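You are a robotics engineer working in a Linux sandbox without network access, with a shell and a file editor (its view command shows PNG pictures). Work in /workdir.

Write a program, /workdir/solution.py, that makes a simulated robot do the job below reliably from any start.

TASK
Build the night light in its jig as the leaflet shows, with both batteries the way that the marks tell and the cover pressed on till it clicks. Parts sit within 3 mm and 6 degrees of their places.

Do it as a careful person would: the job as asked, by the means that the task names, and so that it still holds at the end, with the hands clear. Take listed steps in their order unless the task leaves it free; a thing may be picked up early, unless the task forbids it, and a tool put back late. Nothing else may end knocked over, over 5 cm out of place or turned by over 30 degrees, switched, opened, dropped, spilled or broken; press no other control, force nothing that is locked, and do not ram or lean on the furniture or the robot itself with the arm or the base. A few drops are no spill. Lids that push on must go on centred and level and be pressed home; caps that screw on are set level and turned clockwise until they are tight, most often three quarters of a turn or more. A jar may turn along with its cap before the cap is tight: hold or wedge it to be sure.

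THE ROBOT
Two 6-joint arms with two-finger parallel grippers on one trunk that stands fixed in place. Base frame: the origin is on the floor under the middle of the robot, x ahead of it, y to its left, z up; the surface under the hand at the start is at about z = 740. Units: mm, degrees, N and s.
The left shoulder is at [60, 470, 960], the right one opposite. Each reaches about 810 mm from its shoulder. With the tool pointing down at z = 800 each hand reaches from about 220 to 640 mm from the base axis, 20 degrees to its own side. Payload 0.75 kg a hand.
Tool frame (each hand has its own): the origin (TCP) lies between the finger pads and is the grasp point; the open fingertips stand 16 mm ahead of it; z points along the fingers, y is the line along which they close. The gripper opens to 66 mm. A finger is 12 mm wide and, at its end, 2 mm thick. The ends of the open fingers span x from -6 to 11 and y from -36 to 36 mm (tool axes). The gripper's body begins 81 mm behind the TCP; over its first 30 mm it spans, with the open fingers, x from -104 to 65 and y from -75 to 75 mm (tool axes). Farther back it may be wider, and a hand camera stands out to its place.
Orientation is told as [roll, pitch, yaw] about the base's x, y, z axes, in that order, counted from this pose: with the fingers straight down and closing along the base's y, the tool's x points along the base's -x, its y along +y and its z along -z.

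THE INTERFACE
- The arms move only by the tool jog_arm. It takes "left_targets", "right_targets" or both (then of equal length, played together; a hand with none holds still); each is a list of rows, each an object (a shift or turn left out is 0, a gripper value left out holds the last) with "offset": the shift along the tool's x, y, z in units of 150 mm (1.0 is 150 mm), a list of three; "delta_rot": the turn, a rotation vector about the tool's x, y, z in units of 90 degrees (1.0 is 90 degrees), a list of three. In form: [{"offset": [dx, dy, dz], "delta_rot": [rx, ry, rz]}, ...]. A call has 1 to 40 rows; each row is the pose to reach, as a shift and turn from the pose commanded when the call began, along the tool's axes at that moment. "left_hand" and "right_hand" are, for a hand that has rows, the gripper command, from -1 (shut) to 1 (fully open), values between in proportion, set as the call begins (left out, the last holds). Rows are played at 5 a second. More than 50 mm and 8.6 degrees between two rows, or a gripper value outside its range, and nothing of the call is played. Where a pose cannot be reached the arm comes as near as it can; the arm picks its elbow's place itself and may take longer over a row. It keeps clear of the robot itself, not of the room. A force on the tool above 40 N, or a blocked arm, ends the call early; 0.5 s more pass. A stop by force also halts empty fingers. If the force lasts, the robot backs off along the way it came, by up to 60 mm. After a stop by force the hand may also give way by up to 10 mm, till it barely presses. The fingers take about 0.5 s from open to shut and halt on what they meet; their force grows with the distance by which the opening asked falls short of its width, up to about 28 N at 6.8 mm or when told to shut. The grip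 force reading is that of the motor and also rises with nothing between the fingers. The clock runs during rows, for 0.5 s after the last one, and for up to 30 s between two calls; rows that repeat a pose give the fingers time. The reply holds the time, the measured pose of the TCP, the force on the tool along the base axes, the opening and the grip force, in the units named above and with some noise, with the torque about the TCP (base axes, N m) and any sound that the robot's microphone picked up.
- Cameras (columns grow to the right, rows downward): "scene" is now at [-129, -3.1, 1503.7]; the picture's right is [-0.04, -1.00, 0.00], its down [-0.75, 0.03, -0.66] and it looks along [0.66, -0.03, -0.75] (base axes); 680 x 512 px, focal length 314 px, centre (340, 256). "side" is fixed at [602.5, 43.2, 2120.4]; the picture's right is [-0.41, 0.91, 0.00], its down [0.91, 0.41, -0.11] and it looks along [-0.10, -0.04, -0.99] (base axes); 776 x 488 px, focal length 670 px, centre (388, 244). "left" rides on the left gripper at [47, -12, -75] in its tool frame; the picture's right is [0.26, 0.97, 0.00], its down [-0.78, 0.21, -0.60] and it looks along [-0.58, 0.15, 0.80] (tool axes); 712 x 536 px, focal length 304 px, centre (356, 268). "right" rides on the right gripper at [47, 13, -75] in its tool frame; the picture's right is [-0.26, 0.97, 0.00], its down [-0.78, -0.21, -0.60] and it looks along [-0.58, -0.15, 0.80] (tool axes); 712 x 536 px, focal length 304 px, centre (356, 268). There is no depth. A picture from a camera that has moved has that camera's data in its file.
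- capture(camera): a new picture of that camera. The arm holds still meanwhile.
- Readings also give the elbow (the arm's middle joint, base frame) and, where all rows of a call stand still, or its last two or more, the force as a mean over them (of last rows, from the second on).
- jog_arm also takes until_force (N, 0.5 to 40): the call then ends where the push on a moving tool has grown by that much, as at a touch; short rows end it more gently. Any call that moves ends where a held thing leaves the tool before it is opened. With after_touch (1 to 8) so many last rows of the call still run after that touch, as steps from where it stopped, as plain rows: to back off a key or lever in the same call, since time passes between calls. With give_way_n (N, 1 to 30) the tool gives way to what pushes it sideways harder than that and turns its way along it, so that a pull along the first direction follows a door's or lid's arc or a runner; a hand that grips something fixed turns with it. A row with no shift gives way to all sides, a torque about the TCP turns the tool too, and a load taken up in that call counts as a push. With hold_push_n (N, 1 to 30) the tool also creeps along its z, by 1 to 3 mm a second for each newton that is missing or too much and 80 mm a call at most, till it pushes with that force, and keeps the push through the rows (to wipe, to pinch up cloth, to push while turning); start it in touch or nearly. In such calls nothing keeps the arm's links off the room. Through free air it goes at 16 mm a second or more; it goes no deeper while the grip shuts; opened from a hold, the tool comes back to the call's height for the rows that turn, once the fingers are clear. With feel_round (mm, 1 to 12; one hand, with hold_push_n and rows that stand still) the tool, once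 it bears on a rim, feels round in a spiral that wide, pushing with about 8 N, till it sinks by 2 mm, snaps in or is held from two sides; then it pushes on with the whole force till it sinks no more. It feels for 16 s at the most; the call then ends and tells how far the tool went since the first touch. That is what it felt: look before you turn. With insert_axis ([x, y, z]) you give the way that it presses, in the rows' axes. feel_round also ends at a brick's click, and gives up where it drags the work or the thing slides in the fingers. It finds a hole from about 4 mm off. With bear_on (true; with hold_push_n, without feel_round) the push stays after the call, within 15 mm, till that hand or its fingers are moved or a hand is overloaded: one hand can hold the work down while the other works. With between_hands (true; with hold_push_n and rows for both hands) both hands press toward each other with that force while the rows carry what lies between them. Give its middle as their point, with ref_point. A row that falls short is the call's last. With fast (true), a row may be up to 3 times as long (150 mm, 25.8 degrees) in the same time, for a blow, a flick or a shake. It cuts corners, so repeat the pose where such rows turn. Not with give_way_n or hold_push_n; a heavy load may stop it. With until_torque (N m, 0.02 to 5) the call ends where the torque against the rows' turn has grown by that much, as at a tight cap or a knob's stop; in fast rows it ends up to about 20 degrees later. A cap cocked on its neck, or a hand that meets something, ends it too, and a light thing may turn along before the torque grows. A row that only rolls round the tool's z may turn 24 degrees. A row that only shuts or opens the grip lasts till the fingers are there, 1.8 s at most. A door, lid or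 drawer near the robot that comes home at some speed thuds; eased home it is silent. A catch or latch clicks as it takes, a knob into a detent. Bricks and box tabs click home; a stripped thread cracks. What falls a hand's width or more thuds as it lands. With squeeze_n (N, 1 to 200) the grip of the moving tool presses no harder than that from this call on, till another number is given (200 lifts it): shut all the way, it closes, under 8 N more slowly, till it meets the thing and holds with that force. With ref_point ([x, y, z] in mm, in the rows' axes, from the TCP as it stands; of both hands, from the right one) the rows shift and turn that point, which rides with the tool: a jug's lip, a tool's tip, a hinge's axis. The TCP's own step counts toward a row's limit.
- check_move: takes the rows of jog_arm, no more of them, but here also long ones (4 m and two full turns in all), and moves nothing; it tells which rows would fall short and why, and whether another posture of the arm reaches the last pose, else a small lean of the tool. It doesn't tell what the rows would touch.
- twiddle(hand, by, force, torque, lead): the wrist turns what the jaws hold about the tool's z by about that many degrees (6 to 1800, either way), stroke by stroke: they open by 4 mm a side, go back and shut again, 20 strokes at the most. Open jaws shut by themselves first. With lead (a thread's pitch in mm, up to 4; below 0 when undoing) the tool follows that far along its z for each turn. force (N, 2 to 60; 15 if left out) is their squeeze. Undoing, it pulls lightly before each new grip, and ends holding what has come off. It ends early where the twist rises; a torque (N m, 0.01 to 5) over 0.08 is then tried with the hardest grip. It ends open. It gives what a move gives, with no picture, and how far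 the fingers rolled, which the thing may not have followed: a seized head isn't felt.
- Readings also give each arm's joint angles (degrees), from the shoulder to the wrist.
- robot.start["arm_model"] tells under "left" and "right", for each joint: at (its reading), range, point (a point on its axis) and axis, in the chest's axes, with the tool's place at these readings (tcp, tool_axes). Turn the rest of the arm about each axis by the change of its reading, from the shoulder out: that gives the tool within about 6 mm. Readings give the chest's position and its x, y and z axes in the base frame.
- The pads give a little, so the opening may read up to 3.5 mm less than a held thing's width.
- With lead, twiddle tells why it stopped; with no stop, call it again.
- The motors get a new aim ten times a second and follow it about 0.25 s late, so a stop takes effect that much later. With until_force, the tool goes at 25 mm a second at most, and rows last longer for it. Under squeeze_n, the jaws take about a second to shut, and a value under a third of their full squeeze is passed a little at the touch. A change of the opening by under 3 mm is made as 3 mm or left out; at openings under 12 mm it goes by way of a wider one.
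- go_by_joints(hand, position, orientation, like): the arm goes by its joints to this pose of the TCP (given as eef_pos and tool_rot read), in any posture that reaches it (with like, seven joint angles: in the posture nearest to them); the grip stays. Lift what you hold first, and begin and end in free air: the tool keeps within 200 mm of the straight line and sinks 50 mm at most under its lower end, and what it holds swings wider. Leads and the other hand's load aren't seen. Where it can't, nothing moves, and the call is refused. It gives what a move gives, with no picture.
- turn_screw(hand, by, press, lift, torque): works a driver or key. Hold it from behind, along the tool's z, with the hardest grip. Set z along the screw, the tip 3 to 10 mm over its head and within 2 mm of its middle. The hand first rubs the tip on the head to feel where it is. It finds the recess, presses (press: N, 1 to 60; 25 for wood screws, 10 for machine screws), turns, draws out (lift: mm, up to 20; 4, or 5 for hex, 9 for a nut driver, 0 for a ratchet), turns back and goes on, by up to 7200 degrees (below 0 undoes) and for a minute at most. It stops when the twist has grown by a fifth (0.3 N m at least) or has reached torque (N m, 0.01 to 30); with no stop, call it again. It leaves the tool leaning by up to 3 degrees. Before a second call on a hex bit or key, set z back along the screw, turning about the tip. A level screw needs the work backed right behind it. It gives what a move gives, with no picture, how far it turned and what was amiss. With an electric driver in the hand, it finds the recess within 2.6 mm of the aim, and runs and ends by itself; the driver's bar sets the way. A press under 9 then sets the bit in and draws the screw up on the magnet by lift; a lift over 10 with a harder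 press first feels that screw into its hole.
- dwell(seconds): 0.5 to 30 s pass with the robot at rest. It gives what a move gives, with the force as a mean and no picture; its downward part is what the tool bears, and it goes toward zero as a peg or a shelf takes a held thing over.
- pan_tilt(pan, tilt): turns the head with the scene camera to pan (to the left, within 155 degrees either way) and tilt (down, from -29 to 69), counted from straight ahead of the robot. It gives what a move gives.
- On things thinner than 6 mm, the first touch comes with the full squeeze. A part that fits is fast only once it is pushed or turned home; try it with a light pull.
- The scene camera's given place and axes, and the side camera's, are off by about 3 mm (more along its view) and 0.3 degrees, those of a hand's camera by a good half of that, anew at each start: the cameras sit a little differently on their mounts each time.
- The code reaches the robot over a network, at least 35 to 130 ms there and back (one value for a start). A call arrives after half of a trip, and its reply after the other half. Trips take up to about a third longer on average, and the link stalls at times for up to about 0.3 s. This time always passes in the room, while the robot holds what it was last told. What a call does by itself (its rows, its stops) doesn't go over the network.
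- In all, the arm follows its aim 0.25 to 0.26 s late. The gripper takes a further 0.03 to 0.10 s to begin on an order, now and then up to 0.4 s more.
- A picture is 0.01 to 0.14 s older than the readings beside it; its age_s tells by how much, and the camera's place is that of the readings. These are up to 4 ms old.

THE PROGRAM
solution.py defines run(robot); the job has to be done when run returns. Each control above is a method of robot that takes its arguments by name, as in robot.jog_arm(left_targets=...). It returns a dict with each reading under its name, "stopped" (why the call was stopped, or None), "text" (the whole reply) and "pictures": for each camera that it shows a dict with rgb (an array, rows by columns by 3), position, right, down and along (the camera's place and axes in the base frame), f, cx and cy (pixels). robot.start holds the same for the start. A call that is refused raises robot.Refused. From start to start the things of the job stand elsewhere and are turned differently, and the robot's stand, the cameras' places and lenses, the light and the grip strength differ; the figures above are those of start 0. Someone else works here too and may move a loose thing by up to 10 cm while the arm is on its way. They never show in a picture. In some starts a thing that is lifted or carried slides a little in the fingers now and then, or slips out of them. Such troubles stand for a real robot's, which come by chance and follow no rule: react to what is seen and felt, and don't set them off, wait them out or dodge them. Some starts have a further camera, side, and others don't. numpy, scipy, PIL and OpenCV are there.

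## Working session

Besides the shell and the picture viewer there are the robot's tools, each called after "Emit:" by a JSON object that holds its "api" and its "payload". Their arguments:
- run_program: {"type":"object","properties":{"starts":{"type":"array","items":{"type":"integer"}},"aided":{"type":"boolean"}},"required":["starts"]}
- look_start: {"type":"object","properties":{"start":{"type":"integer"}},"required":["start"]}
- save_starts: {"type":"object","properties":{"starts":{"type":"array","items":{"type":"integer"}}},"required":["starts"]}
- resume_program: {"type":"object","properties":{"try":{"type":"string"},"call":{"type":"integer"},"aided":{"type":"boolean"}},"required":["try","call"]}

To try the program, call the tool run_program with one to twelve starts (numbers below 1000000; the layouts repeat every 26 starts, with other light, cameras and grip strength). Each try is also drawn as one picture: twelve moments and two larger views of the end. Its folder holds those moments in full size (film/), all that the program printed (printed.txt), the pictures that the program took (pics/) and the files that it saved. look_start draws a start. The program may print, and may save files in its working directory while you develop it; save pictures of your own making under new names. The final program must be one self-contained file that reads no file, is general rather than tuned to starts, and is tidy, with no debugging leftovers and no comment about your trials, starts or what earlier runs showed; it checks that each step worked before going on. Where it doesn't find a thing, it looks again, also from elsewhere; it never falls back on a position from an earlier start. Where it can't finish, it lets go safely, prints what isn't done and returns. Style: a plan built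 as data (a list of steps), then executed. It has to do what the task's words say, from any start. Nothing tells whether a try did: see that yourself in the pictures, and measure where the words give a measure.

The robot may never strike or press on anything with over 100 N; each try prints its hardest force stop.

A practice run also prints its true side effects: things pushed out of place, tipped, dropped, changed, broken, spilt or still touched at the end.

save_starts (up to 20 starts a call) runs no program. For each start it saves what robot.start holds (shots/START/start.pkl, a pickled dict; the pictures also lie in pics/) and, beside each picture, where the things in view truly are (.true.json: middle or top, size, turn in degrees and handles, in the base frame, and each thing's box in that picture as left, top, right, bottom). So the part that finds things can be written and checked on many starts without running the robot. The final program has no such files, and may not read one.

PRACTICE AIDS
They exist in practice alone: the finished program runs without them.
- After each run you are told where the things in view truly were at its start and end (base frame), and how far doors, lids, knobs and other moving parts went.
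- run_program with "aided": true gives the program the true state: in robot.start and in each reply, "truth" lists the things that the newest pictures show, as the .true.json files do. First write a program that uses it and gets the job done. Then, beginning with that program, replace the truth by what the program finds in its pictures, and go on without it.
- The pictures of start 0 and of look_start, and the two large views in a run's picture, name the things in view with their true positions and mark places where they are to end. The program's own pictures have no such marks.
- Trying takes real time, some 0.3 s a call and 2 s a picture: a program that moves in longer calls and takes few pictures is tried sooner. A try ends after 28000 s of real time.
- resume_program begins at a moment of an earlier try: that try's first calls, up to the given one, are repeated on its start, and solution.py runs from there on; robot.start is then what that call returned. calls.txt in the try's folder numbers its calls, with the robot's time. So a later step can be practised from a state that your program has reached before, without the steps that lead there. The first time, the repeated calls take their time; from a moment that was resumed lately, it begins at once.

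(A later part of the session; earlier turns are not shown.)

```bash
cd /workdir && cat src/c_vision.py src/d_arms.py
```

```text
# ---------------------------------------------------------------- seeing

def tone(rgb):
    """Brightness and two hue values of white-balanced colours."""
    total = np.maximum(rgb.sum(-1), 0) + 0.25
    red, green, blue = np.moveaxis(rgb, -1, 0)
    return np.stack([np.log(total), (red - green) / total, (green - blue) / total], -1)


TONES = tone(np.array([colour for colour, _, _ in PAINTS.values()]))
PALE = np.isin(list(PAINTS), ("table", "white", "metal", "unknown"))
SPREADS = np.array([(light, hue, hue) for _, light, hue in PAINTS.values()])


def mismatch(tones, paint):
    return np.sum(((tones - TONES[paint]) / SPREADS[paint]) ** 2, -1)


def table_white(rgb):
    """The colour of the brighter part of the table, which fills much of every picture."""
    pixels = rgb[::4, ::4].reshape(-1, 3).astype(float)
    pixels = pixels[pixels.sum(1) > np.percentile(pixels.sum(1), 55)]
    grey = np.ptp(pixels, axis=1) / pixels.max(1)
    return np.percentile(pixels[grey <= np.percentile(grey, 60)], 60, axis=0)


class View:
    """A picture with its lens; all geometry here is in the camera's frame."""

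    def __init__(self, picture, white=None):
        self.pose = frame(picture["position"], Rotation.from_matrix(
            np.c_[picture["right"], picture["down"], picture["along"]]).as_matrix())
        self.f, self.centre = picture["f"], np.array([picture["cx"], picture["cy"]]) - 0.5
        self.white = table_white(picture["rgb"]) if white is None else white
        self.rgb = cv2.GaussianBlur((picture["rgb"] / self.white).astype(np.float32), (0, 0), 0.6)
        self.size = np.array(self.rgb.shape[1::-1])

    def project(self, points):
        return self.centre + self.f * points[..., :2] / np.maximum(points[..., 2:], 1e-3)

    def rays(self, pixels):
        flat = (pixels - self.centre) / self.f
        return unit(np.concatenate([flat, np.ones_like(flat[..., :1])], -1))

    def inside(self, pixels, margin=3):
        return np.all((pixels > margin) & (pixels < self.size - 1 - margin), -1)

    def colours(self, pixels):
        grid = pixels.astype(np.float32).reshape(-1, pixels.shape[-2], 2)
        found = cv2.remap(self.rgb, grid, None, cv2.INTER_LINEAR, borderMode=cv2.BORDER_REPLICATE)
        return found.reshape(pixels.shape[:-1] + (3,))

    def trace(self, solids, pose, others, spacing=4.0):
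        """Points on the visible edges of a shape, with their normals and the paints on both sides."""
        eye = inv(pose)[:3, 3]
        ends = np.vstack([solid.edges[solid.outline(eye)] for solid in solids if solid.traced])
        seen = apply(pose, ends)
        length = np.linalg.norm(ends[:, 1] - ends[:, 0], axis=1) * self.f / np.maximum(seen[..., 2].mean(1), 60)
        counts = np.clip(np.round(length / spacing), 1, 120).astype(int)
        edge = np.repeat(np.arange(len(ends)), counts)
        share = (np.arange(len(edge)) - (np.cumsum(counts) - counts)[edge] + 0.5) / counts[edge]
        along = ends[edge, 1] - ends[edge, 0]
        points = ends[edge, 0] + share[:, None] * along
        seen = apply(pose, points)
        pixels = self.project(seen)
        tangent = self.project(apply(pose, points + 1e-3 * along)) - pixels
        weight = np.minimum(np.linalg.norm(tangent, axis=1) * 1e3 / counts[edge] / spacing, 1)
        keep = (seen[:, 2] > 15) & self.inside(pixels, 4) & (weight > 0.15)
        points, seen, pixels, weight = points[keep], seen[keep], pixels[keep], weight[keep]
        normals = unit(tangent[keep] @ [[0, 1], [-1, 0]])
        probes = pixels + np.array([0, -0.4, 0.4, -1.8, 1.8])[:, None, None] * normals
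        depth, paint = cast([(solids, pose)] + others, np.zeros(3), self.rays(probes).reshape(-1, 3))
        depth, paint = depth.reshape(5, -1), paint.reshape(5, -1)
        keep = (depth[0] > np.linalg.norm(seen, axis=1) - 0.5) & (paint[1] != paint[2])
        keep &= (paint[1] == paint[3]) & (paint[2] == paint[4])
        if solids[0].paint != PAINT["finger"]:
            keep &= np.all(paint != PAINT["finger"], 0)
        return points[keep], pixels[keep], normals[keep], paint[1:3, keep], weight[keep]

    def search(self, pixels, normals, paints, reach):
        """Along each normal, the offset of the best edge between the two paints, and its merit."""
        pace = 0.5 if reach < 12 else 1.0
        side, slope = int(2 / pace), int(1 / pace)
        steps = np.arange(-round(reach / pace) - side, round(reach / pace) + side + 1) * pace
        line = pixels[:, None] + steps[:, None] * normals[:, None]
        tangent = (normals @ [[0, 1], [-1, 0]])[:, None]
        profile = sum(self.colours(line + k * tangent) for k in (-1, 0, 1)) / 3
        change = np.linalg.norm(np.roll(profile, -slope, 1) - np.roll(profile, slope, 1), axis=2)
        tones = tone(profile)
        before, after = tones[:, :-2 * side], tones[:, 2 * side:]
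        first, second = paints[0][:, None], paints[1][:, None]
        misfit = [np.minimum(mismatch(here, paint), np.where(paint == PAINT["table"], 4, 99))
                  + 2 * (paint == PAINT["unknown"]) for here, paint in ((before, first), (after, second))]
        wanted = unit((TONES[second] - TONES[first]) * [1, 6, 6])
        agree = np.sum(unit((after - before) * [1, 6, 6]) * wanted, -1)
        agree = np.where((first == PAINT["unknown"]) | (second == PAINT["unknown"]), 1, np.clip(agree + 0.3, 0, 1))
        lower, middle, upper = (change[:, side + k:len(steps) - side + k] for k in (-1, 0, 1))
        merit = (middle >= lower) * (middle > upper) * middle ** 2 / (middle ** 2 + 0.1 ** 2)
        merit *= agree * np.exp(-(misfit[0] + misfit[1]) / 10) * self.inside(line[:, side:-side], 1)
        best = np.arange(len(pixels)), np.argmax(merit * np.exp(-(steps[side:-side] / reach) ** 2), 1)
        bend = np.minimum(lower[best] - 2 * middle[best] + upper[best], -1e-6)
        shift = np.clip(0.5 * (lower[best] - upper[best]) / bend, -0.5, 0.5)
        return steps[side:-side][best[1]] + pace * shift, merit[best]


class Fit:
    """The pose of a shape in a picture, drawn from a guess toward the edges that are seen.

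    share tells how much of its clear outline was found and count at how many points; expected is that
    outline's length in points. knowledge and pull are the normal equations of the edges alone.
    """

    def __init__(self, view, solids, guess, doubt, others, start, leeway):
        """doubt is the guess's covariance, as a twist in the shape's frame; the search from start takes leeway of it."""
        self.pose, self.share, self.count, self.expected, self.surprise = start, 0.0, 0.0, 0.0, 0.0
        trust = np.linalg.inv(doubt)
        for reach in self.reaches(view, solids, leeway ** 2 * doubt):
            points, pixels, normals, paints, weight = view.trace(solids, self.pose, others, 4 + reach / 6)
            if len(points) < 6:
                self.share = self.count = 0.0
                return
            offsets, merit = view.search(pixels, normals, paints, reach)
            targets = pixels + offsets[:, None] * normals
            for width in np.array([0.6, 0.4, 0.25, 0.2]) * reach:
                seen = apply(self.pose, points)
                error = np.sum((targets - view.project(seen)) * normals, 1)
                slopes = self.slopes(view, points, normals)
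                worth = weight * merit / (1 + (error / max(width, 0.7)) ** 2) ** 2 / (0.8 + reach / 8) ** 2
                self.knowledge, pull = slopes.T * worth @ slopes, slopes.T @ (worth * error)
                step = np.linalg.solve(self.knowledge + trust, pull - trust @ to_twist(inv(guess) @ self.pose))
                self.pose, self.pull = self.pose @ from_twist(step), pull - self.knowledge @ step
            clear = weight * ~(PALE[paints[0]] & PALE[paints[1]])
            self.count, self.expected = np.sum(clear * (np.abs(error) < 1.2) * (merit > 0.15)), clear.sum()
            self.share = self.count / max(self.expected, 1)
        moved = to_twist(inv(guess) @ self.pose)
        self.surprise = np.sqrt(moved @ trust @ moved)

    @property
    def merit(self):
        return self.count - (self.expected - self.count) - self.surprise ** 2

    def slopes(self, view, points, normals):
        """How far each point moves along its normal in the picture, for a twist of the shape."""
        seen = apply(self.pose, points)
        depth = np.maximum(seen[:, 2:], 30)
        shift = np.c_[normals, -np.sum(normals * seen[:, :2], 1) / depth[:, 0]] * view.f / depth @ self.pose[:3, :3]
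        return np.c_[shift, np.radians(np.cross(points, shift))]

    def reaches(self, view, solids, doubt):
        """Search widths in pixels, from what the doubt allows down to a narrow one."""
        corners = np.vstack([solid.corners for solid in solids if solid.traced])
        corners = corners[view.inside(view.project(apply(self.pose, corners)), -80)]
        if not len(corners):
            return []
        slopes = np.vstack([self.slopes(view, corners, np.tile(way, (len(corners), 1))) for way in np.eye(2)])
        widest = np.clip(2.5 * np.sqrt(np.percentile(np.sum(slopes @ doubt * slopes, 1), 80)), 6, 60)
        return np.geomspace(widest, 3, int(np.log(widest / 3) / 0.45) + 2)


def hunt(view, camera, kind, hidden):
    """The places of a kind of thing on the table, the likeliest first.

    hidden marks the pixels that show something else and so tell nothing.
    """
    x0, x1, y0, y1 = WORK_AREA
    xs, ys = np.arange(x0, x1, kind.pitch), np.arange(y0, y1, kind.pitch)
    centres, back = grid(xs, ys, TABLE_TOP + kind.level), inv(camera)
    blur = kind.blur * view.f * max(-camera[2, 2], 0.6) / (camera[2, 3] - TABLE_TOP)
    tones = tone(cv2.GaussianBlur(view.rgb, (0, 0), blur) if blur else view.rgb)
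    misfits = {paint: np.pad(np.where(hidden, 0.5, np.clip(mismatch(tones, PAINT[paint]) / 8 - 0.25, 0, 1)), 1,
                             constant_values=0.5) for paint, _, _ in kind.signs}

    def misfit(paint, present, points):
        pixels = np.clip(np.round(view.project(apply(back, points))) + 1, 0, view.size + 1).astype(int)
        found = misfits[paint][pixels[..., 1], pixels[..., 0]]
        return found if present else 1 - found

    paint, present, points = kind.signs[0]
    near = (misfit(paint, present, centres + points[:, 2].mean() * Z) < 0.4).reshape(len(xs), -1).astype(np.uint8)
    span = 2 * int(np.linalg.norm(points[:, :2], axis=1).min() / kind.pitch) + 5
    centres = centres[cv2.dilate(near, np.ones((span, span), np.uint8)).ravel() > 0]
    weights = [1.0] + [1 / (len(kind.signs) - 1)] * (len(kind.signs) - 1)
    costs = np.array([sum(weight / 2 * misfit(paint, present, centres[:, None] + apply(swing(2, yaw), points)).mean(1)
                          for weight, (paint, present, points) in zip(weights, kind.signs)) for yaw in kind.yaws])
    places = []
    while len(places) < 3 and costs.size and costs.min() < 0.42:
        yaw, best = np.unravel_index(np.argmin(costs), costs.shape)
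        nearby = np.linalg.norm(centres - centres[best], axis=1) < 20
        turned = (np.array(kind.yaws) - kind.yaws[yaw] + 90) % 180 - 90
        same_way = np.abs((np.array(kind.yaws) - kind.yaws[yaw] + 180) % 360 - 180) < (181 if kind.two_ended else 30)
        weight = np.maximum(costs[yaw, best] + 0.03 - costs[:, nearby], 0) * (same_way & (np.abs(turned) < 30))[:, None]
        weight /= weight.sum()
        places.append(placed(*weight.sum(0) @ centres[nearby], kind.yaws[yaw] + weight.sum(1) @ turned))
        costs[:, nearby] = 1
    return places


# ---------------------------------------------------------------- the arms

SIDES = {"left": 1, "right": -1}
OTHER = {"left": "right", "right": "left"}
SHOULDER = np.array([60.0, 470.0, 960.0])
UPPER_ARM, FOREARM, HAND = np.array([60.0, 0.0, 300.0]), 300.0, 199.7
UPPER_LENGTH, BEND = np.linalg.norm(UPPER_ARM), np.degrees(np.arctan2(UPPER_ARM[0], UPPER_ARM[2]))
JOINT_AXES = (2, 1, 1, 2, 1, 2)
LINKS = [frame(shift) for shift in (0 * Z, UPPER_ARM, FOREARM * Z, 0 * Z, 0 * Z, HAND * Z)]
LOWEST = np.array([-120, -100, BEND + 8, -150, 10, -174])
HIGHEST = np.array([120, 69.8, 170, 150, 125, 174])
FRICTION = np.array([0.22, 0.72, 0.28, 0.16, 0.12, 0.2])
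EASING = np.array([0.5, 1, 1, 0.5, 1, 0.5])
TOOL_DOWN = np.diag([-1.0, 1.0, -1.0])
PARKED = np.array([0.0, 0.0, 95.0, 0.0, 85.0, 0.0])


class Trouble(Exception):
    """A step went wrong in a way that a fresh try may mend."""


def joint_signs(side):
    return np.array([-SIDES[side], 1, 1, -SIDES[side], 1, -SIDES[side]])


def links(side, joints):
    """The frame of each joint and, last, of the tool."""
    pose, frames = frame(SHOULDER * [1, SIDES[side], 1]), []
    for axis, angle, link in zip(JOINT_AXES, np.moveaxis(joints * joint_signs(side), -1, 0), LINKS):
        frames.append(pose @ swing(axis, angle))
        pose = frames[-1] @ link
    return frames + [pose]


def tool_at(side, joints):
    return links(side, joints)[-1]


def joint_slopes(side, joints, pose):
    """The twist of a frame that rides on the tool, for one degree of each joint."""
    back = inv(pose)
    return np.array([adjoint(back @ link)[:, 3 + axis] for link, axis in zip(links(side, joints), JOINT_AXES)]).T \
        * joint_signs(side)


def wrist_of(tool):
    return tool[..., :3, 3] - HAND * tool[..., :3, 2]


def joints_for(side, tool):
    """The elbow-up posture for any array of tool poses; the elbow is straight where they are out of reach."""
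    x, y, z = np.moveaxis(wrist_of(tool) - SHOULDER * [1, SIDES[side], 1], -1, 0)
    cosine = (x * x + y * y + z * z - UPPER_LENGTH ** 2 - FOREARM ** 2) / (2 * UPPER_LENGTH * FOREARM)
    elbow = np.arccos(np.clip(cosine, -1, 1))
    pitch = np.arctan2(np.hypot(x, y), z) - np.arctan2(FOREARM * np.sin(elbow), UPPER_LENGTH + FOREARM * np.cos(elbow))
    azimuth, pitch, elbow = np.degrees([np.arctan2(y, x), pitch, elbow])
    rest = np.swapaxes(swing(2, azimuth) @ swing(1, pitch + elbow), -1, -2) @ tool
    wrist = np.degrees([np.arctan2(rest[..., 1, 2], rest[..., 0, 2]), np.arccos(np.clip(rest[..., 2, 2], -1, 1)),
                        np.arctan2(rest[..., 2, 1], -rest[..., 2, 0])])
    return np.stack([azimuth, pitch - BEND, elbow + BEND, *wrist], -1) * joint_signs(side)


def strain(joints, leeway=0.0):
    """How near postures are to the joints' ends and to singular postures; infinite when too near."""
    turn_, shoulder, elbow, roll, wrist, twist = np.moveaxis(joints, -1, 0)
    nearness = np.stack([(np.abs(turn_) - 90) / 25, (shoulder - 60) / 8.5, (BEND + 36 - elbow) / 20, (elbow - 140) / 25,
                         (np.abs(roll) - 80) / 45, (40 - wrist) / 22, (wrist - 100) / 20, (np.abs(twist) - 150) / 18])
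    squares = np.maximum(nearness, 0) ** 2
    return np.where(nearness.max(0) > 1 + leeway, np.inf, 3 * squares.sum(0) + 20 * squares[1] ** 3)


def sag(side, joints):
    """How far the arm's weight draws each joint beyond its command."""
    elbow, tool = (np.linalg.norm(link[:2, 3] - SHOULDER[:2] * [1, SIDES[side]]) for link in links(side, joints)[2::4])
    return np.array([0, 1.65 * tool / 665, 0.45 * (tool - elbow) / 370, 0, 0, 0])


def read_tool(reply, side):
    axes = Rotation.from_euler("xyz", reply[f"{side}_tool_rot"], degrees=True).as_matrix() @ TOOL_DOWN
    return frame(reply[f"{side}_eef_pos"], axes)


def sharpen(side, joints, tool):
    """Joint readings refined by the finer reading of the tool's pose."""
    weights = np.array([10, 10, 10, 25, 25, 25])
    rough = tool_at(side, joints)
    slopes = weights[:, None] * joint_slopes(side, joints, rough)
    return joints + np.linalg.solve(slopes.T @ slopes + 1000 * np.eye(6), slopes.T @ (weights * to_twist(inv(rough) @ tool)))


def between(side, start, end, pace):
    """Postures from start (left out) to end, so close that the tool goes at most pace mm or pace / 4 degrees."""
    tools = tool_at(side, np.linspace(start, end, 9))
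    way = np.max([apart(a, b) for a, b in zip(tools, tools[1:])], 0) * [8, 32]
    return np.linspace(start, end, int(max(*way, 4 * np.abs(end - start).max()) / pace) + 2)[1:]


FINGER_SECTIONS = ((16, -2, 8, 0.25, 1.95), (-30, -17.7, 17.5, 4.4, 21.2), (-42, -21, 28, 6, 32), (-80, -21, 28, 8, 32))
GRIPPER_BLOCKS = ((0, 0, 66, 150, -112, -81), (0, 0, 66, 80, -170, -112), (-72, 0, 80, 48, -140, -95),
                  (52, 0, 28, 50, -100, -68))


@lru_cache(maxsize=64)
def finger_solids(gap):
    rings = np.array([[(x, y + gap / 2, z) for x, y in ((x1, y0), (x1, y1), (x0, y1), (x0, y0))]
                      for z, x0, x1, y0, y1 in FINGER_SECTIONS])
    return [Solid(rings[k] * [1, side, 1], rings[k + 1] * [1, side, 1], "finger", k == 0)
            for side in (-1, 1) for k in range(3)]


GRIPPER_BODY = [box(*block, "finger", False) for block in GRIPPER_BLOCKS]


def skin(solids, spacing):
    """Points along the edges of solids."""
    ends = np.vstack([solid.edges for solid in solids])
    points = np.vstack([np.linspace(a, b, int(np.linalg.norm(b - a) / spacing) + 2) for a, b in ends])
    return np.unique(np.round(points, 1), axis=0)


def gripper_points():
    """Points on the shut gripper, their shifts for 1 mm of opening, and the berth that each needs."""
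    fingers = finger_solids(0)
    moving = np.vstack([skin(fingers[::3], 4), skin(fingers[1::3] + fingers[2::3], 14)])
    points = np.vstack([moving, skin(GRIPPER_BODY, 14), grid(range(-20, 21, 20), range(-60, 61, 15), -81)])
    shifts = np.sign(points) * Y / 2 * (np.arange(len(points)) < len(moving))[:, None]
    return points, shifts, np.interp(points[:, 2], (-80, -30, 16), (5, 2, 0))


class Arm:
    """One arm: its readings, and commands that make up for the sag and the friction of its joints.

    aim is the tool pose that the robot was last told, and sent the posture that this should lead to. trim is
    what has to be added to a wished posture hereabouts. drag tells for each joint which way it went last.
    """

    def __init__(self, side):
        self.side, self.aim, self.sent, self.joints, self.gap = side, None, None, None, None
        self.drag, self.trim = np.zeros(6), np.zeros(6)

    def read(self, reply):
        joints = np.delete(reply[f"{self.side}_joint angles"], 2)
        self.joints = sharpen(self.side, joints, read_tool(reply, self.side))
        self.gap = reply[f"{self.side}_finger_gap"]

    def commands(self, postures, calm=0):
        """The joint commands that lead through these postures; in the last calm ones, friction holds the arm sideways."""
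        commands = []
        for index, posture in enumerate(postures + self.trim):
            self.drag = np.clip(self.drag + (posture - self.sent) / (0.03 + 0.06 * FRICTION), -1, 1)
            self.drag *= EASING if index >= len(postures) - calm else 1
            self.sent = posture
            commands.append(np.clip(posture - sag(self.side, posture) + FRICTION * self.drag, LOWEST, HIGHEST))
        return commands


class Arms:
    """The robot's calls. clicks counts the clicks that it has heard."""

    def __init__(self, robot):
        self.robot, self.arms, self.clicks = robot, {side: Arm(side) for side in SIDES}, 0
        for arm in self.arms.values():
            arm.read(robot.start)

    def __getitem__(self, side):
        return self.arms[side]

    def call(self, control, **arguments):
        try:
            reply = getattr(self.robot, control)(**arguments)
        except self.robot.Refused as refusal:
            raise Trouble(f"{control} was refused: {refusal}") from refusal
        self.clicks += any(sound in str(reply.get("heard")) for sound in ("snap", "click"))
        return reply

    def picture(self, camera):
        return self.call("capture", camera=camera)["pictures"][camera]

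    def move(self, side, aim, control, **arguments):
        """Makes a call that moves an arm; aim is its commanded pose afterwards, unless the call is cut short."""
        reply = self.call(control, **arguments)
        for arm in self.arms.values():
            arm.read(reply)
        self[side].aim = None if reply["stopped"] or "commanded pose is now" in reply["text"] else aim
        if aim is not None and self[side].aim is None:
            raise Trouble(f"the {side} arm was stopped: {reply['stopped']}")

    def go(self, side, posture):
        """Goes by the joints, through free air; this also makes the commanded pose known."""
        arm = self[side]
        arm.sent, arm.drag, arm.trim = arm.joints, np.zeros(6), np.zeros(6)
        command = arm.commands(posture[None])[0]
        aim = tool_at(side, command)
        angles = Rotation.from_matrix(aim[:3, :3] @ TOOL_DOWN).as_euler("xyz", degrees=True)
        self.move(side, aim, "go_by_joints", hand=side, position=aim[:3, 3].tolist(), orientation=angles.tolist(),
                  like=np.insert(command, 2, 0).tolist())

    def relax(self, side):
        """Takes the load off an arm where it stands."""
        self.go(side, self[side].joints)

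    def jog(self, side, aims, **options):
        twists = [to_twist(inv(self[side].aim) @ aim) for aim in aims]
        rows = [{"offset": (twist[:3] / 150).tolist(), "delta_rot": (twist[3:] / 90).tolist()} for twist in twists]
        self.move(side, aims[-1], "jog_arm", **{f"{side}_targets": rows}, **options)

    def follow(self, side, postures, calm=0):
        commands = [joints_for(side, self[side].aim), *self[side].commands(postures, calm)]
        commands = np.vstack([between(side, a, b, 32) for a, b in zip(commands, commands[1:] + commands[-1:])])
        for first in range(0, len(commands), 40):
            self.jog(side, tool_at(side, commands[first:first + 40]))

    def grip(self, side, gap):
        self.jog(side, [self[side].aim] * 3, **{f"{side}_hand": float(np.clip(gap / 33 - 1, -1, 1))})

    def push_till_click(self, side, forces):
        """Bears down ever harder, along the way in which the shoulder yields; tells whether something clicked."""
        arm, clicks = self[side], self.clicks
        axis = unit(joint_slopes(side, arm.joints, tool_at(side, arm.joints))[:3, 1])
        rows = [{"offset": [0, 0, 0], "delta_rot": [0, 0, 0]}] * 15
        for force in forces:
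            if self.clicks == clicks:
                self.move(side, None, "jog_arm", **{f"{side}_targets": rows}, hold_push_n=force, insert_axis=axis.tolist())
        self.relax(side)
        return self.clicks > clicks
```

```bash
cd /workdir && cat src/e_belief.py src/f_eyes.py
```

```text
# ---------------------------------------------------------------- what is where

JOINT_ERRORS = spread(0.6, 0.7, 1.2, 2.0, 2.0, 4.0)
HAND_PLAY = spread(0.5, 0.5, 0.5, 0.2, 0.2, 0.2)
MOUNT_ERROR = spread(1.5, 1.5, 3.0, 0.2, 0.2, 0.2)
MODEL_ERROR = spread(0.1, 0.1, 0.15, 0.15, 0.1, 0.08)


class Belief:
    """A Kalman filter over a tree of frames, with six numbers to each.

    "left" is that arm, with the errors of its joint readings; "left hand" is the true tool, which has some
    play of its own; "left camera" rides on it. A thing hangs on the base frame or on the hand that holds it.
    """

    def __init__(self, arms):
        self.local, self.parent, self.slot, self.doubt = {}, {}, {}, np.zeros((0, 0))
        self.joints = {side: arms[side].joints for side in SIDES}
        for side in SIDES:
            self.put(side, np.zeros(6), JOINT_ERRORS)
            self.put(f"{side} hand", np.eye(4), HAND_PLAY, side)

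    def put(self, name, local, doubt, parent=None):
        if name not in self.slot:
            self.slot[name] = slice(len(self.doubt), len(self.doubt) + 6)
            self.doubt = np.pad(self.doubt, (0, 6))
        self.local[name], self.parent[name], slot = local, parent, self.slot[name]
        self.doubt[slot] = self.doubt[:, slot] = 0
        self.doubt[slot, slot] = doubt

    def forget(self, name):
        self.local.pop(name, None)

    def hang(self, name, parent, doubt):
        """Lets a thing ride on another frame from now on, where it is."""
        slopes, local = self.slopes(parent, name), self.relative(parent, name)
        shared, slot = slopes @ self.doubt, self.slot[name]
        own = shared @ slopes.T
        self.doubt[slot], self.doubt[:, slot] = shared, shared.T
        self.doubt[slot, slot] = own + doubt
        self.local[name], self.parent[name] = local, parent

    def loosen(self, name, doubt):
        self.doubt[self.slot[name], self.slot[name]] += doubt

    def follow(self, side, joints):
        """Takes new joint readings; the farther the hand went, the less its former play tells."""
        way, angle = apart(tool_at(side, self.joints[side]), tool_at(side, joints))
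        kept, hand = np.exp(-way / 120 - angle / 30 - 0.003), f"{side} hand"
        self.joints[side], self.local[hand] = joints, from_twist(kept * to_twist(self.local[hand]))
        self.doubt[self.slot[hand]] *= kept
        self.doubt[:, self.slot[hand]] *= kept
        self.loosen(hand, (1 - kept ** 2) * HAND_PLAY)

    def pose(self, name):
        if name is None:
            return np.eye(4)
        if name in SIDES:
            return tool_at(name, self.joints[name] + self.local[name])
        return self.pose(self.parent[name]) @ self.local[name]

    def relative(self, viewer, name):
        return inv(self.pose(viewer)) @ self.pose(name)

    def slopes(self, viewer, name):
        """How the pose of a thing, as seen from the viewer, depends on all the numbers."""
        pose, slopes = self.pose(name), np.zeros((6, len(self.doubt)))
        for node, sign in ((name, 1), (viewer, -1)):
            while node is not None:
                slopes[:, self.slot[node]] += sign * (
                    joint_slopes(node, self.joints[node] + self.local[node], pose) if node in SIDES
                    else adjoint(inv(pose) @ self.pose(node)))
                node = self.parent[node]
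        return slopes

    def relative_doubt(self, viewer, name):
        slopes = self.slopes(viewer, name)
        return slopes @ self.doubt @ slopes.T

    def tell(self, viewer, name, pose, deviations):
        """Takes in a pose that is known without a picture."""
        self.learn(viewer, name, SimpleNamespace(pose=pose, knowledge=np.linalg.inv(spread(*deviations)), pull=np.zeros(6)))

    def learn(self, viewer, name, fit):
        """Takes in what a fit has measured."""
        blunt = np.linalg.inv(np.eye(6) + fit.knowledge @ MODEL_ERROR)
        knowledge, pull = blunt @ fit.knowledge, blunt @ fit.pull
        start, change = dict(self.local), np.zeros(len(self.doubt))
        for _ in range(3):
            slopes = self.slopes(viewer, name)
            shared = self.doubt @ slopes.T
            gain = shared @ np.linalg.inv(np.eye(6) + knowledge @ slopes @ shared)
            error = to_twist(inv(self.relative(viewer, name)) @ fit.pose) + slopes @ change
            change = gain @ (knowledge @ error + pull)
            for node, local in start.items():
                step = change[self.slot[node]]
                self.local[node] = local + step if node in SIDES else local @ from_twist(step)
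        self.doubt = self.doubt - gain @ knowledge @ shared.T
        self.doubt = (self.doubt + self.doubt.T) / 2


# ---------------------------------------------------------------- looking

FIXED = spread(9, 9, 0.7, 0.15, 0.15, 3)
IN_SLOT = spread(1, 0.6, 0.4, 3, 0.4, 0.6)
LET_GO = spread(1.5, 1, 1.5, 1.5, 2, 1)
NUDGED = spread(0.1, 0.1, 0.1, 0.2, 0.2, 0.1)
BENT = spread(3, 3, 3, 1, 1, 1)
PADS, TAPER = frame((3, 0, 10)), 0.09
PINCHED = spread(1, 0.4, 1, 1, 2, 0.7)
SLID = spread(5, 0.8, 5, 2, 8, 1.5)
GREEN = -8 * X
END_FOR_END = placed(*2 * GREEN, 180)
FEW = 12


def loose_doubt(name):
    return spread(8, 8, 5, 0.1 if name in BATTERIES else 4, 10 if name in BATTERIES else 4, 9)


def pad_doubt(hold, doubt):
    """Carries a doubt about a held part from the finger pads to the part's own frame."""
    lever = adjoint(inv(hold) @ PADS)
    return lever @ doubt @ lever.T


class Eyes:
    """Takes pictures and keeps the belief in step with them."""

    def __init__(self, arms, belief, kinds):
        self.arms, self.belief, self.kinds = arms, belief, kinds
        self.whites, self.mounts, self.votes, self.slots, self.spare_leads = {}, {}, {}, {}, {}
        self.fixed, self.view = set(FIXTURES), None

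    def known(self):
        return [name for name in self.kinds if name in self.belief.local]

    def in_hand(self, name):
        return self.belief.parent[name] in ("left hand", "right hand")

    def update(self):
        for side in SIDES:
            self.belief.follow(side, self.arms[side].joints)

    def capture(self, side):
        view = View(self.arms.picture(side), self.whites.get(side))
        self.whites[side], arm = view.white, self.arms[side]
        if side not in self.mounts:
            self.mounts[side] = inv(tool_at(side, arm.joints)) @ view.pose
            self.belief.put(f"{side} camera", self.mounts[side], MOUNT_ERROR, f"{side} hand")
        arm.joints = sharpen(side, arm.joints, view.pose @ inv(self.mounts[side]))
        self.update()
        return view

    def scene(self, camera, side=None, without=()):
        """All that is known, as shapes and poses in the frame of a camera at that pose."""
        shapes = [(ROOM, np.eye(4))]
        shapes += [(self.kinds[name].solids, self.belief.pose(name)) for name in self.known() if name not in without]
        for owner in SIDES:
            if f"{owner} hand" not in without:
                fingers = finger_solids(round(2 * self.arms[owner].gap) / 2)
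                shapes.append((fingers + GRIPPER_BODY * (owner != side), self.belief.pose(f"{owner} hand")))
        return [(solids, inv(camera) @ pose) for solids, pose in shapes]

    def fit(self, view, side, name):
        """The best match near where the belief has a thing, from several beginnings where that is vague."""
        camera, kind = f"{side} camera", self.kinds.get(name)
        solids = kind.solids if kind else finger_solids(round(2 * self.arms[side].gap) / 2)
        guess, doubt = self.belief.relative(camera, name), self.belief.relative_doubt(camera, name) + MODEL_ERROR
        match = partial(Fit, view, solids, guess, doubt, self.scene(self.belief.pose(camera), side, (name,)))
        fits, best = [match(guess, 1)], partial(max, key=attrgetter("merit"))
        if fits[0].expected < FEW:
            return fits[0]
        if fits[0].share < 0.8:
            scale = np.repeat([1, np.radians(solids[0].radius)], 3)
            sizes, ways = np.linalg.eigh(doubt * np.outer(scale, scale))
            fits += [match(guess @ from_twist(sign * np.sqrt(size) * way / scale), 0.6)
                     for size, way in zip(sizes[3:], ways.T[3:]) if size > 2.5 ** 2 for sign in (-1.3, 1.3)]
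        for echo in kind.echoes if kind else ():
            if unit(echo) @ doubt[:3, :3] @ unit(echo) > 1.5 ** 2:
                pose = best(fits).pose
                fits += [match(pose @ frame(sign * echo), 0.3) for sign in (-1, 1)]
        return best(fits)

    def suspect(self, side, name):
        """Which frame may have moved, and how much, when a thing is not quite where it should be."""
        if name in ("tray", "rack"):
            return name, FIXED
        if name in self.fixed or name not in self.kinds:
            return f"{side} hand", BENT
        return name, pad_doubt(self.belief.local[name], SLID) if self.in_hand(name) else loose_doubt(name)

    def is_mirage(self, name, pose):
        """Whether a part can't be at this pose: it would be sunk in the table, or it is only the other battery, in its bay."""
        if name in BATTERIES and any(np.linalg.norm(apply(pose, GREEN) - apply(self.belief.pose(other), GREEN)) < 12
                                     for other in self.fixed.intersection(BATTERIES) - {name}):
            return True
        return pose[2, 3] + self.kinds[name].hull[0].corners[:, 2].min() < TABLE_TOP - 10

    def track(self, view, side, name):
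        """Refines a thing's pose. True if it was seen, False if it is missing, None if it is out of sight."""
        camera = f"{side} camera"
        if np.linalg.norm(self.belief.relative(camera, name)[:3, 3]) > 420:
            return None
        movable = name in self.kinds and name not in self.fixed
        if movable:
            self.belief.loosen(name, pad_doubt(self.belief.local[name], NUDGED) if self.in_hand(name) else NUDGED)
        fit = self.fit(view, side, name)
        edge_on = name in PANES and abs(unit(self.belief.relative(name, camera)[:3, 3] - 40 * Z)[1]) < 0.3
        if fit.expected < FEW or edge_on and (fit.share < 0.8 or fit.surprise > 3):
            return None
        if fit.share < (0.92 if movable and self.kinds[name].echoes else 0.7) or fit.surprise > 3.5:
            doubt = self.belief.doubt.copy()
            self.belief.loosen(*self.suspect(side, name))
            second = self.fit(view, side, name)
            gain = min(0.15 * fit.count, 0.4 * (fit.expected - fit.count)) + 4 if fit.surprise <= 3.5 else -fit.count / 4
            if second.share > 0.62 and second.count > fit.count + gain:
                fit = second
            else:
                self.belief.doubt = doubt
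        if fit.share < 0.55 or fit.surprise > 5 or movable and self.is_mirage(name, self.belief.pose(camera) @ fit.pose):
            return False
        self.belief.learn(camera, name, fit)
        if movable and self.belief.parent[name] is None:
            self.ground(name)
        return True

    def floor(self, name, pose):
        """The heights that a part's origin would have on each bit of the ground under and round it."""
        corners = self.kinds[name].hull[0].corners
        (length, width, _), bottom = corners.max(0) + 5, corners[:, 2].min()
        eye = pose[:3, 3] + 3000 * Z
        rays = unit(apply(pose, grid(np.linspace(-length, length, 45), np.linspace(-width, width, 7), bottom)) - eye)
        others = [(self.kinds[other].hull, self.belief.pose(other)) for other in self.known()
                  if other != name and not self.in_hand(other)]
        return eye[2] + cast(others + [(ROOM, np.eye(4))], eye, rays)[0] * rays[:, 2] - bottom

    def ground(self, name):
        """Takes in that a loose thing lies flat on the lowest ground, unless something higher may prop it up."""
        pose = self.belief.pose(name)
        heights = self.floor(name, pose)
        flat = placed(*pose[:2, 3], heights.min(), heading(pose))
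        if pose[2, 3] < flat[2, 3] + (6 if np.ptp(heights) < 1.5 else 1.5) and apart(pose, flat)[1] < 6:
            self.belief.tell(None, name, flat, (99, 99, 0.4, 0.4, 0.4, 99))

    def settle(self, name, place, camera):
        """Slides a place that was found in a picture along the line of sight, to the heights where the part may rest."""
        sight = place[:3, 3] - camera[:3, 3]
        low, high = np.clip(np.percentile(self.floor(name, place), (30, 94)) - place[2, 3], -16, 30)
        usual = np.clip(0, low, high)
        return [frame(sight * rise / sight[2]) @ place for rise in ((usual, high) if high > usual + 4 else (usual,))]

    def sample(self, view, side, name, points):
        """Tones at points of a thing; not a number where they are out of the picture or hidden by something else."""
        camera = self.belief.pose(f"{side} camera")
        seen = apply(inv(camera) @ self.belief.pose(name), points)
        depth = cast(self.scene(camera, side, (name,)), np.zeros(3), unit(seen))[0]
        visible = view.inside(view.project(seen)) & (depth > np.linalg.norm(seen, axis=1) - 12)
        return np.where(visible[:, None], tone(view.colours(view.project(seen))), np.nan)

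    def whiter_end(self, view, side, name):
        """Above zero if a battery's white cap is at the end where the belief has it, below if at the other."""
        eye = self.belief.relative(name, f"{side} camera")[:3, 3]
        across = unit(np.cross(X, eye))
        facing = [7 * (np.sin(angle) * across + np.cos(angle) * np.cross(across, X)) for angle in np.linspace(-0.6, 0.6, 5)]
        merits = []
        for places in ((12, 15, 18, 21), (-28, -31, -34, -37)):
            cap, flanks = (self.sample(view, side, name, np.vstack([grid(places, (0,), 0) + shift for shift in shifts]))
                           for shifts in (facing, (-10 * across, 10 * across)))
            cap, flanks = cap[~np.isnan(cap[:, 0])], flanks[~np.isnan(flanks[:, 0])]
            if len(cap) < 6 or len(flanks) < 2:
                return 0.0
            light, *hues = np.median(cap, 0)
            merits.append(light - flanks[:, 0].mean() - 5 * max(np.linalg.norm(hues) - 0.02, 0))
        return merits[0] - merits[1]

    def check_ends(self, view, side, name):
        """Swaps the ends of a battery in the belief if most pictures speak for that; its green part stays in place."""
        votes = self.votes.get(name, 0) + np.clip(self.whiter_end(view, side, name), -0.4, 0.4)
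        self.votes[name] = min(abs(votes), 0.8)
        if votes < 0:
            self.belief.put(name, self.belief.local[name] @ END_FOR_END, spread(2, 2, 2, 0.1, 3, 3), self.belief.parent[name])
            self.track(view, side, name)

    def redness(self, side, x):
        """How red the chassis is, in the last picture, where a mark at x would be."""
        spots = np.vstack([grid(x + np.arange(-4, 4.1), y + np.arange(-4, 4.1), 18) for y in (-MARK_SIDE, MARK_SIDE)])
        reds = np.sort(np.nan_to_num(self.sample(self.view, side, "jig", spots)[:, 1]))
        return reds[-12:].mean()

    def look(self, side, *names):
        """Takes a picture and tracks the fixtures and these things; tells what track does for the last one."""
        self.view, seen = self.capture(side), {}
        for name in dict.fromkeys(FIXTURES + names):
            seen[name] = self.track(self.view, side, name) if name in self.belief.local else None
            if name in BATTERIES and seen[name] and self.belief.pose(name)[2, 3] < TABLE_TOP + 18 and not self.in_hand(name):
                self.check_ends(self.view, side, name)
        return seen[names[-1]] if names else None

    def forget(self, name):
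        self.belief.forget(name)
        self.votes.pop(name, None)

    def take_hold(self, side, name):
        """Takes in that the fingers have shut on a part: they centre it, and turn a thin one square to them."""
        hold = self.belief.relative(f"{side} hand", name)
        across = hold[:3, np.argmax(np.abs(hold[1, :3]))]
        slant = np.degrees(np.cross(across, Y) * np.sign(across[1]))
        if self.arms[side].gap < 20:
            hold, slant = PADS @ frame(axes=turn(slant)) @ inv(PADS) @ hold, 0
        points = np.vstack([grid((-2, 3, 8), np.arange(-45, 45, 0.1), z) for z in range(-16, 17, 2)])
        _, ys, zs = points[self.kinds[name].hull[0].clearance(apply(inv(hold), points)) < 0].T
        if len(ys):
            hold = frame(-Y * (np.max(ys + TAPER * zs) + np.min(ys - TAPER * zs)) / 2) @ hold
        self.belief.put(name, hold, pad_doubt(hold, PINCHED * (1 + np.linalg.norm(slant) / 3)), f"{side} hand")

    def let_go(self, name, parent):
        """Takes in that a part now rests on the parent. A battery is round, so its z is taken to point up."""
        self.belief.hang(name, parent, LET_GO)
        if name in BATTERIES:
            roll = np.degrees(np.arctan2(*self.belief.pose(name)[2, 1:3]))
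            self.belief.local[name] = self.belief.local[name] @ swing(0, -roll)
            self.votes[name] = min(self.votes.get(name, 0), 0.15)

    def hidden(self, view, camera, side, name):
        """The pixels that show the robot or another thing which could be taken for this one."""
        width, height = view.size
        pixels = np.stack(np.meshgrid(np.arange(2, width, 4), np.arange(2, height, 4)), -1).astype(float)
        scene = self.scene(camera, side, (name,) if name in FIXTURES else (name, "tray", "jig"))[1:]
        depth, paint = np.reshape(cast(scene, np.zeros(3), view.rays(pixels).reshape(-1, 3)), (2, *pixels.shape[:2]))
        green = cv2.dilate(np.isin(paint, (PAINT["cell"], PAINT["green"])).astype(np.uint8), np.ones((3, 3), np.uint8))
        return cv2.resize(green | np.isfinite(depth), (width, height), interpolation=cv2.INTER_NEAREST) > 0

    def leads(self, view, camera, side, name):
        """The places where a picture may show a thing, the likeliest first."""
        places = hunt(view, camera, self.kinds[name], self.hidden(view, camera, side, name))
        return [lead for place in places for lead in self.settle(name, place, camera)] if self.kinds[name].holds else places

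    def survey(self, names):
        """Finds things roughly with the head camera, and notes their less likely places too."""
        view = View(self.arms.picture("scene"))
        self.update()
        for name in names:
            self.spare_leads[name] = self.leads(view, view.pose, None, name)
            if self.spare_leads[name]:
                self.belief.put(name, self.spare_leads[name].pop(0), FIXED if name in FIXTURES else loose_doubt(name))
                if name == "rack":
                    self.sort_panes(view)

    def sort_panes(self, view):
        """Tells by their colours which pane stands in which slot of the rack."""
        slots = [self.belief.pose("rack") @ slot for slot in RACK_SLOTS]

        def misfit(name, slot):
            pane = self.kinds[name].solids[0]
            points = grid((-30, -15, 15, 30), (0,), 0) + (0.72 * pane.corners[:, 2].max() - 6) * Z
            tones = tone(view.colours(view.project(apply(inv(view.pose) @ slot, points))))
            return np.minimum(mismatch(tones, pane.paint), 20).sum()

        order = min(permutations(PANES), key=lambda names: sum(map(misfit, names, slots)))
        self.slots = dict(zip(order, RACK_SLOTS))
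        for name, slot in self.slots.items():
            self.belief.put(name, slot, IN_SLOT, "rack")

    def search(self, side, name):
        """Looks for a loose thing all over the last picture of a hand's camera; tells whether it is there."""
        camera, found = self.belief.pose(f"{side} camera"), []
        self.forget(name)
        places = self.leads(self.view, camera, side, name)
        for place in places + [place @ END_FOR_END for place in places if name in BATTERIES]:
            self.belief.put(name, place, loose_doubt(name))
            fit = self.fit(self.view, side, name)
            size = self.kinds[name].solids[0].radius * self.view.f / np.linalg.norm(fit.pose[:3, 3])
            if fit.share > 0.62 and fit.count > max(FEW, size / 2) and not self.is_mirage(name, camera @ fit.pose):
                found.append((fit.merit, camera @ fit.pose))
        self.forget(name)
        if found:
            self.belief.put(name, max(found, key=itemgetter(0))[1], loose_doubt(name) / 4)
        return bool(found)
```

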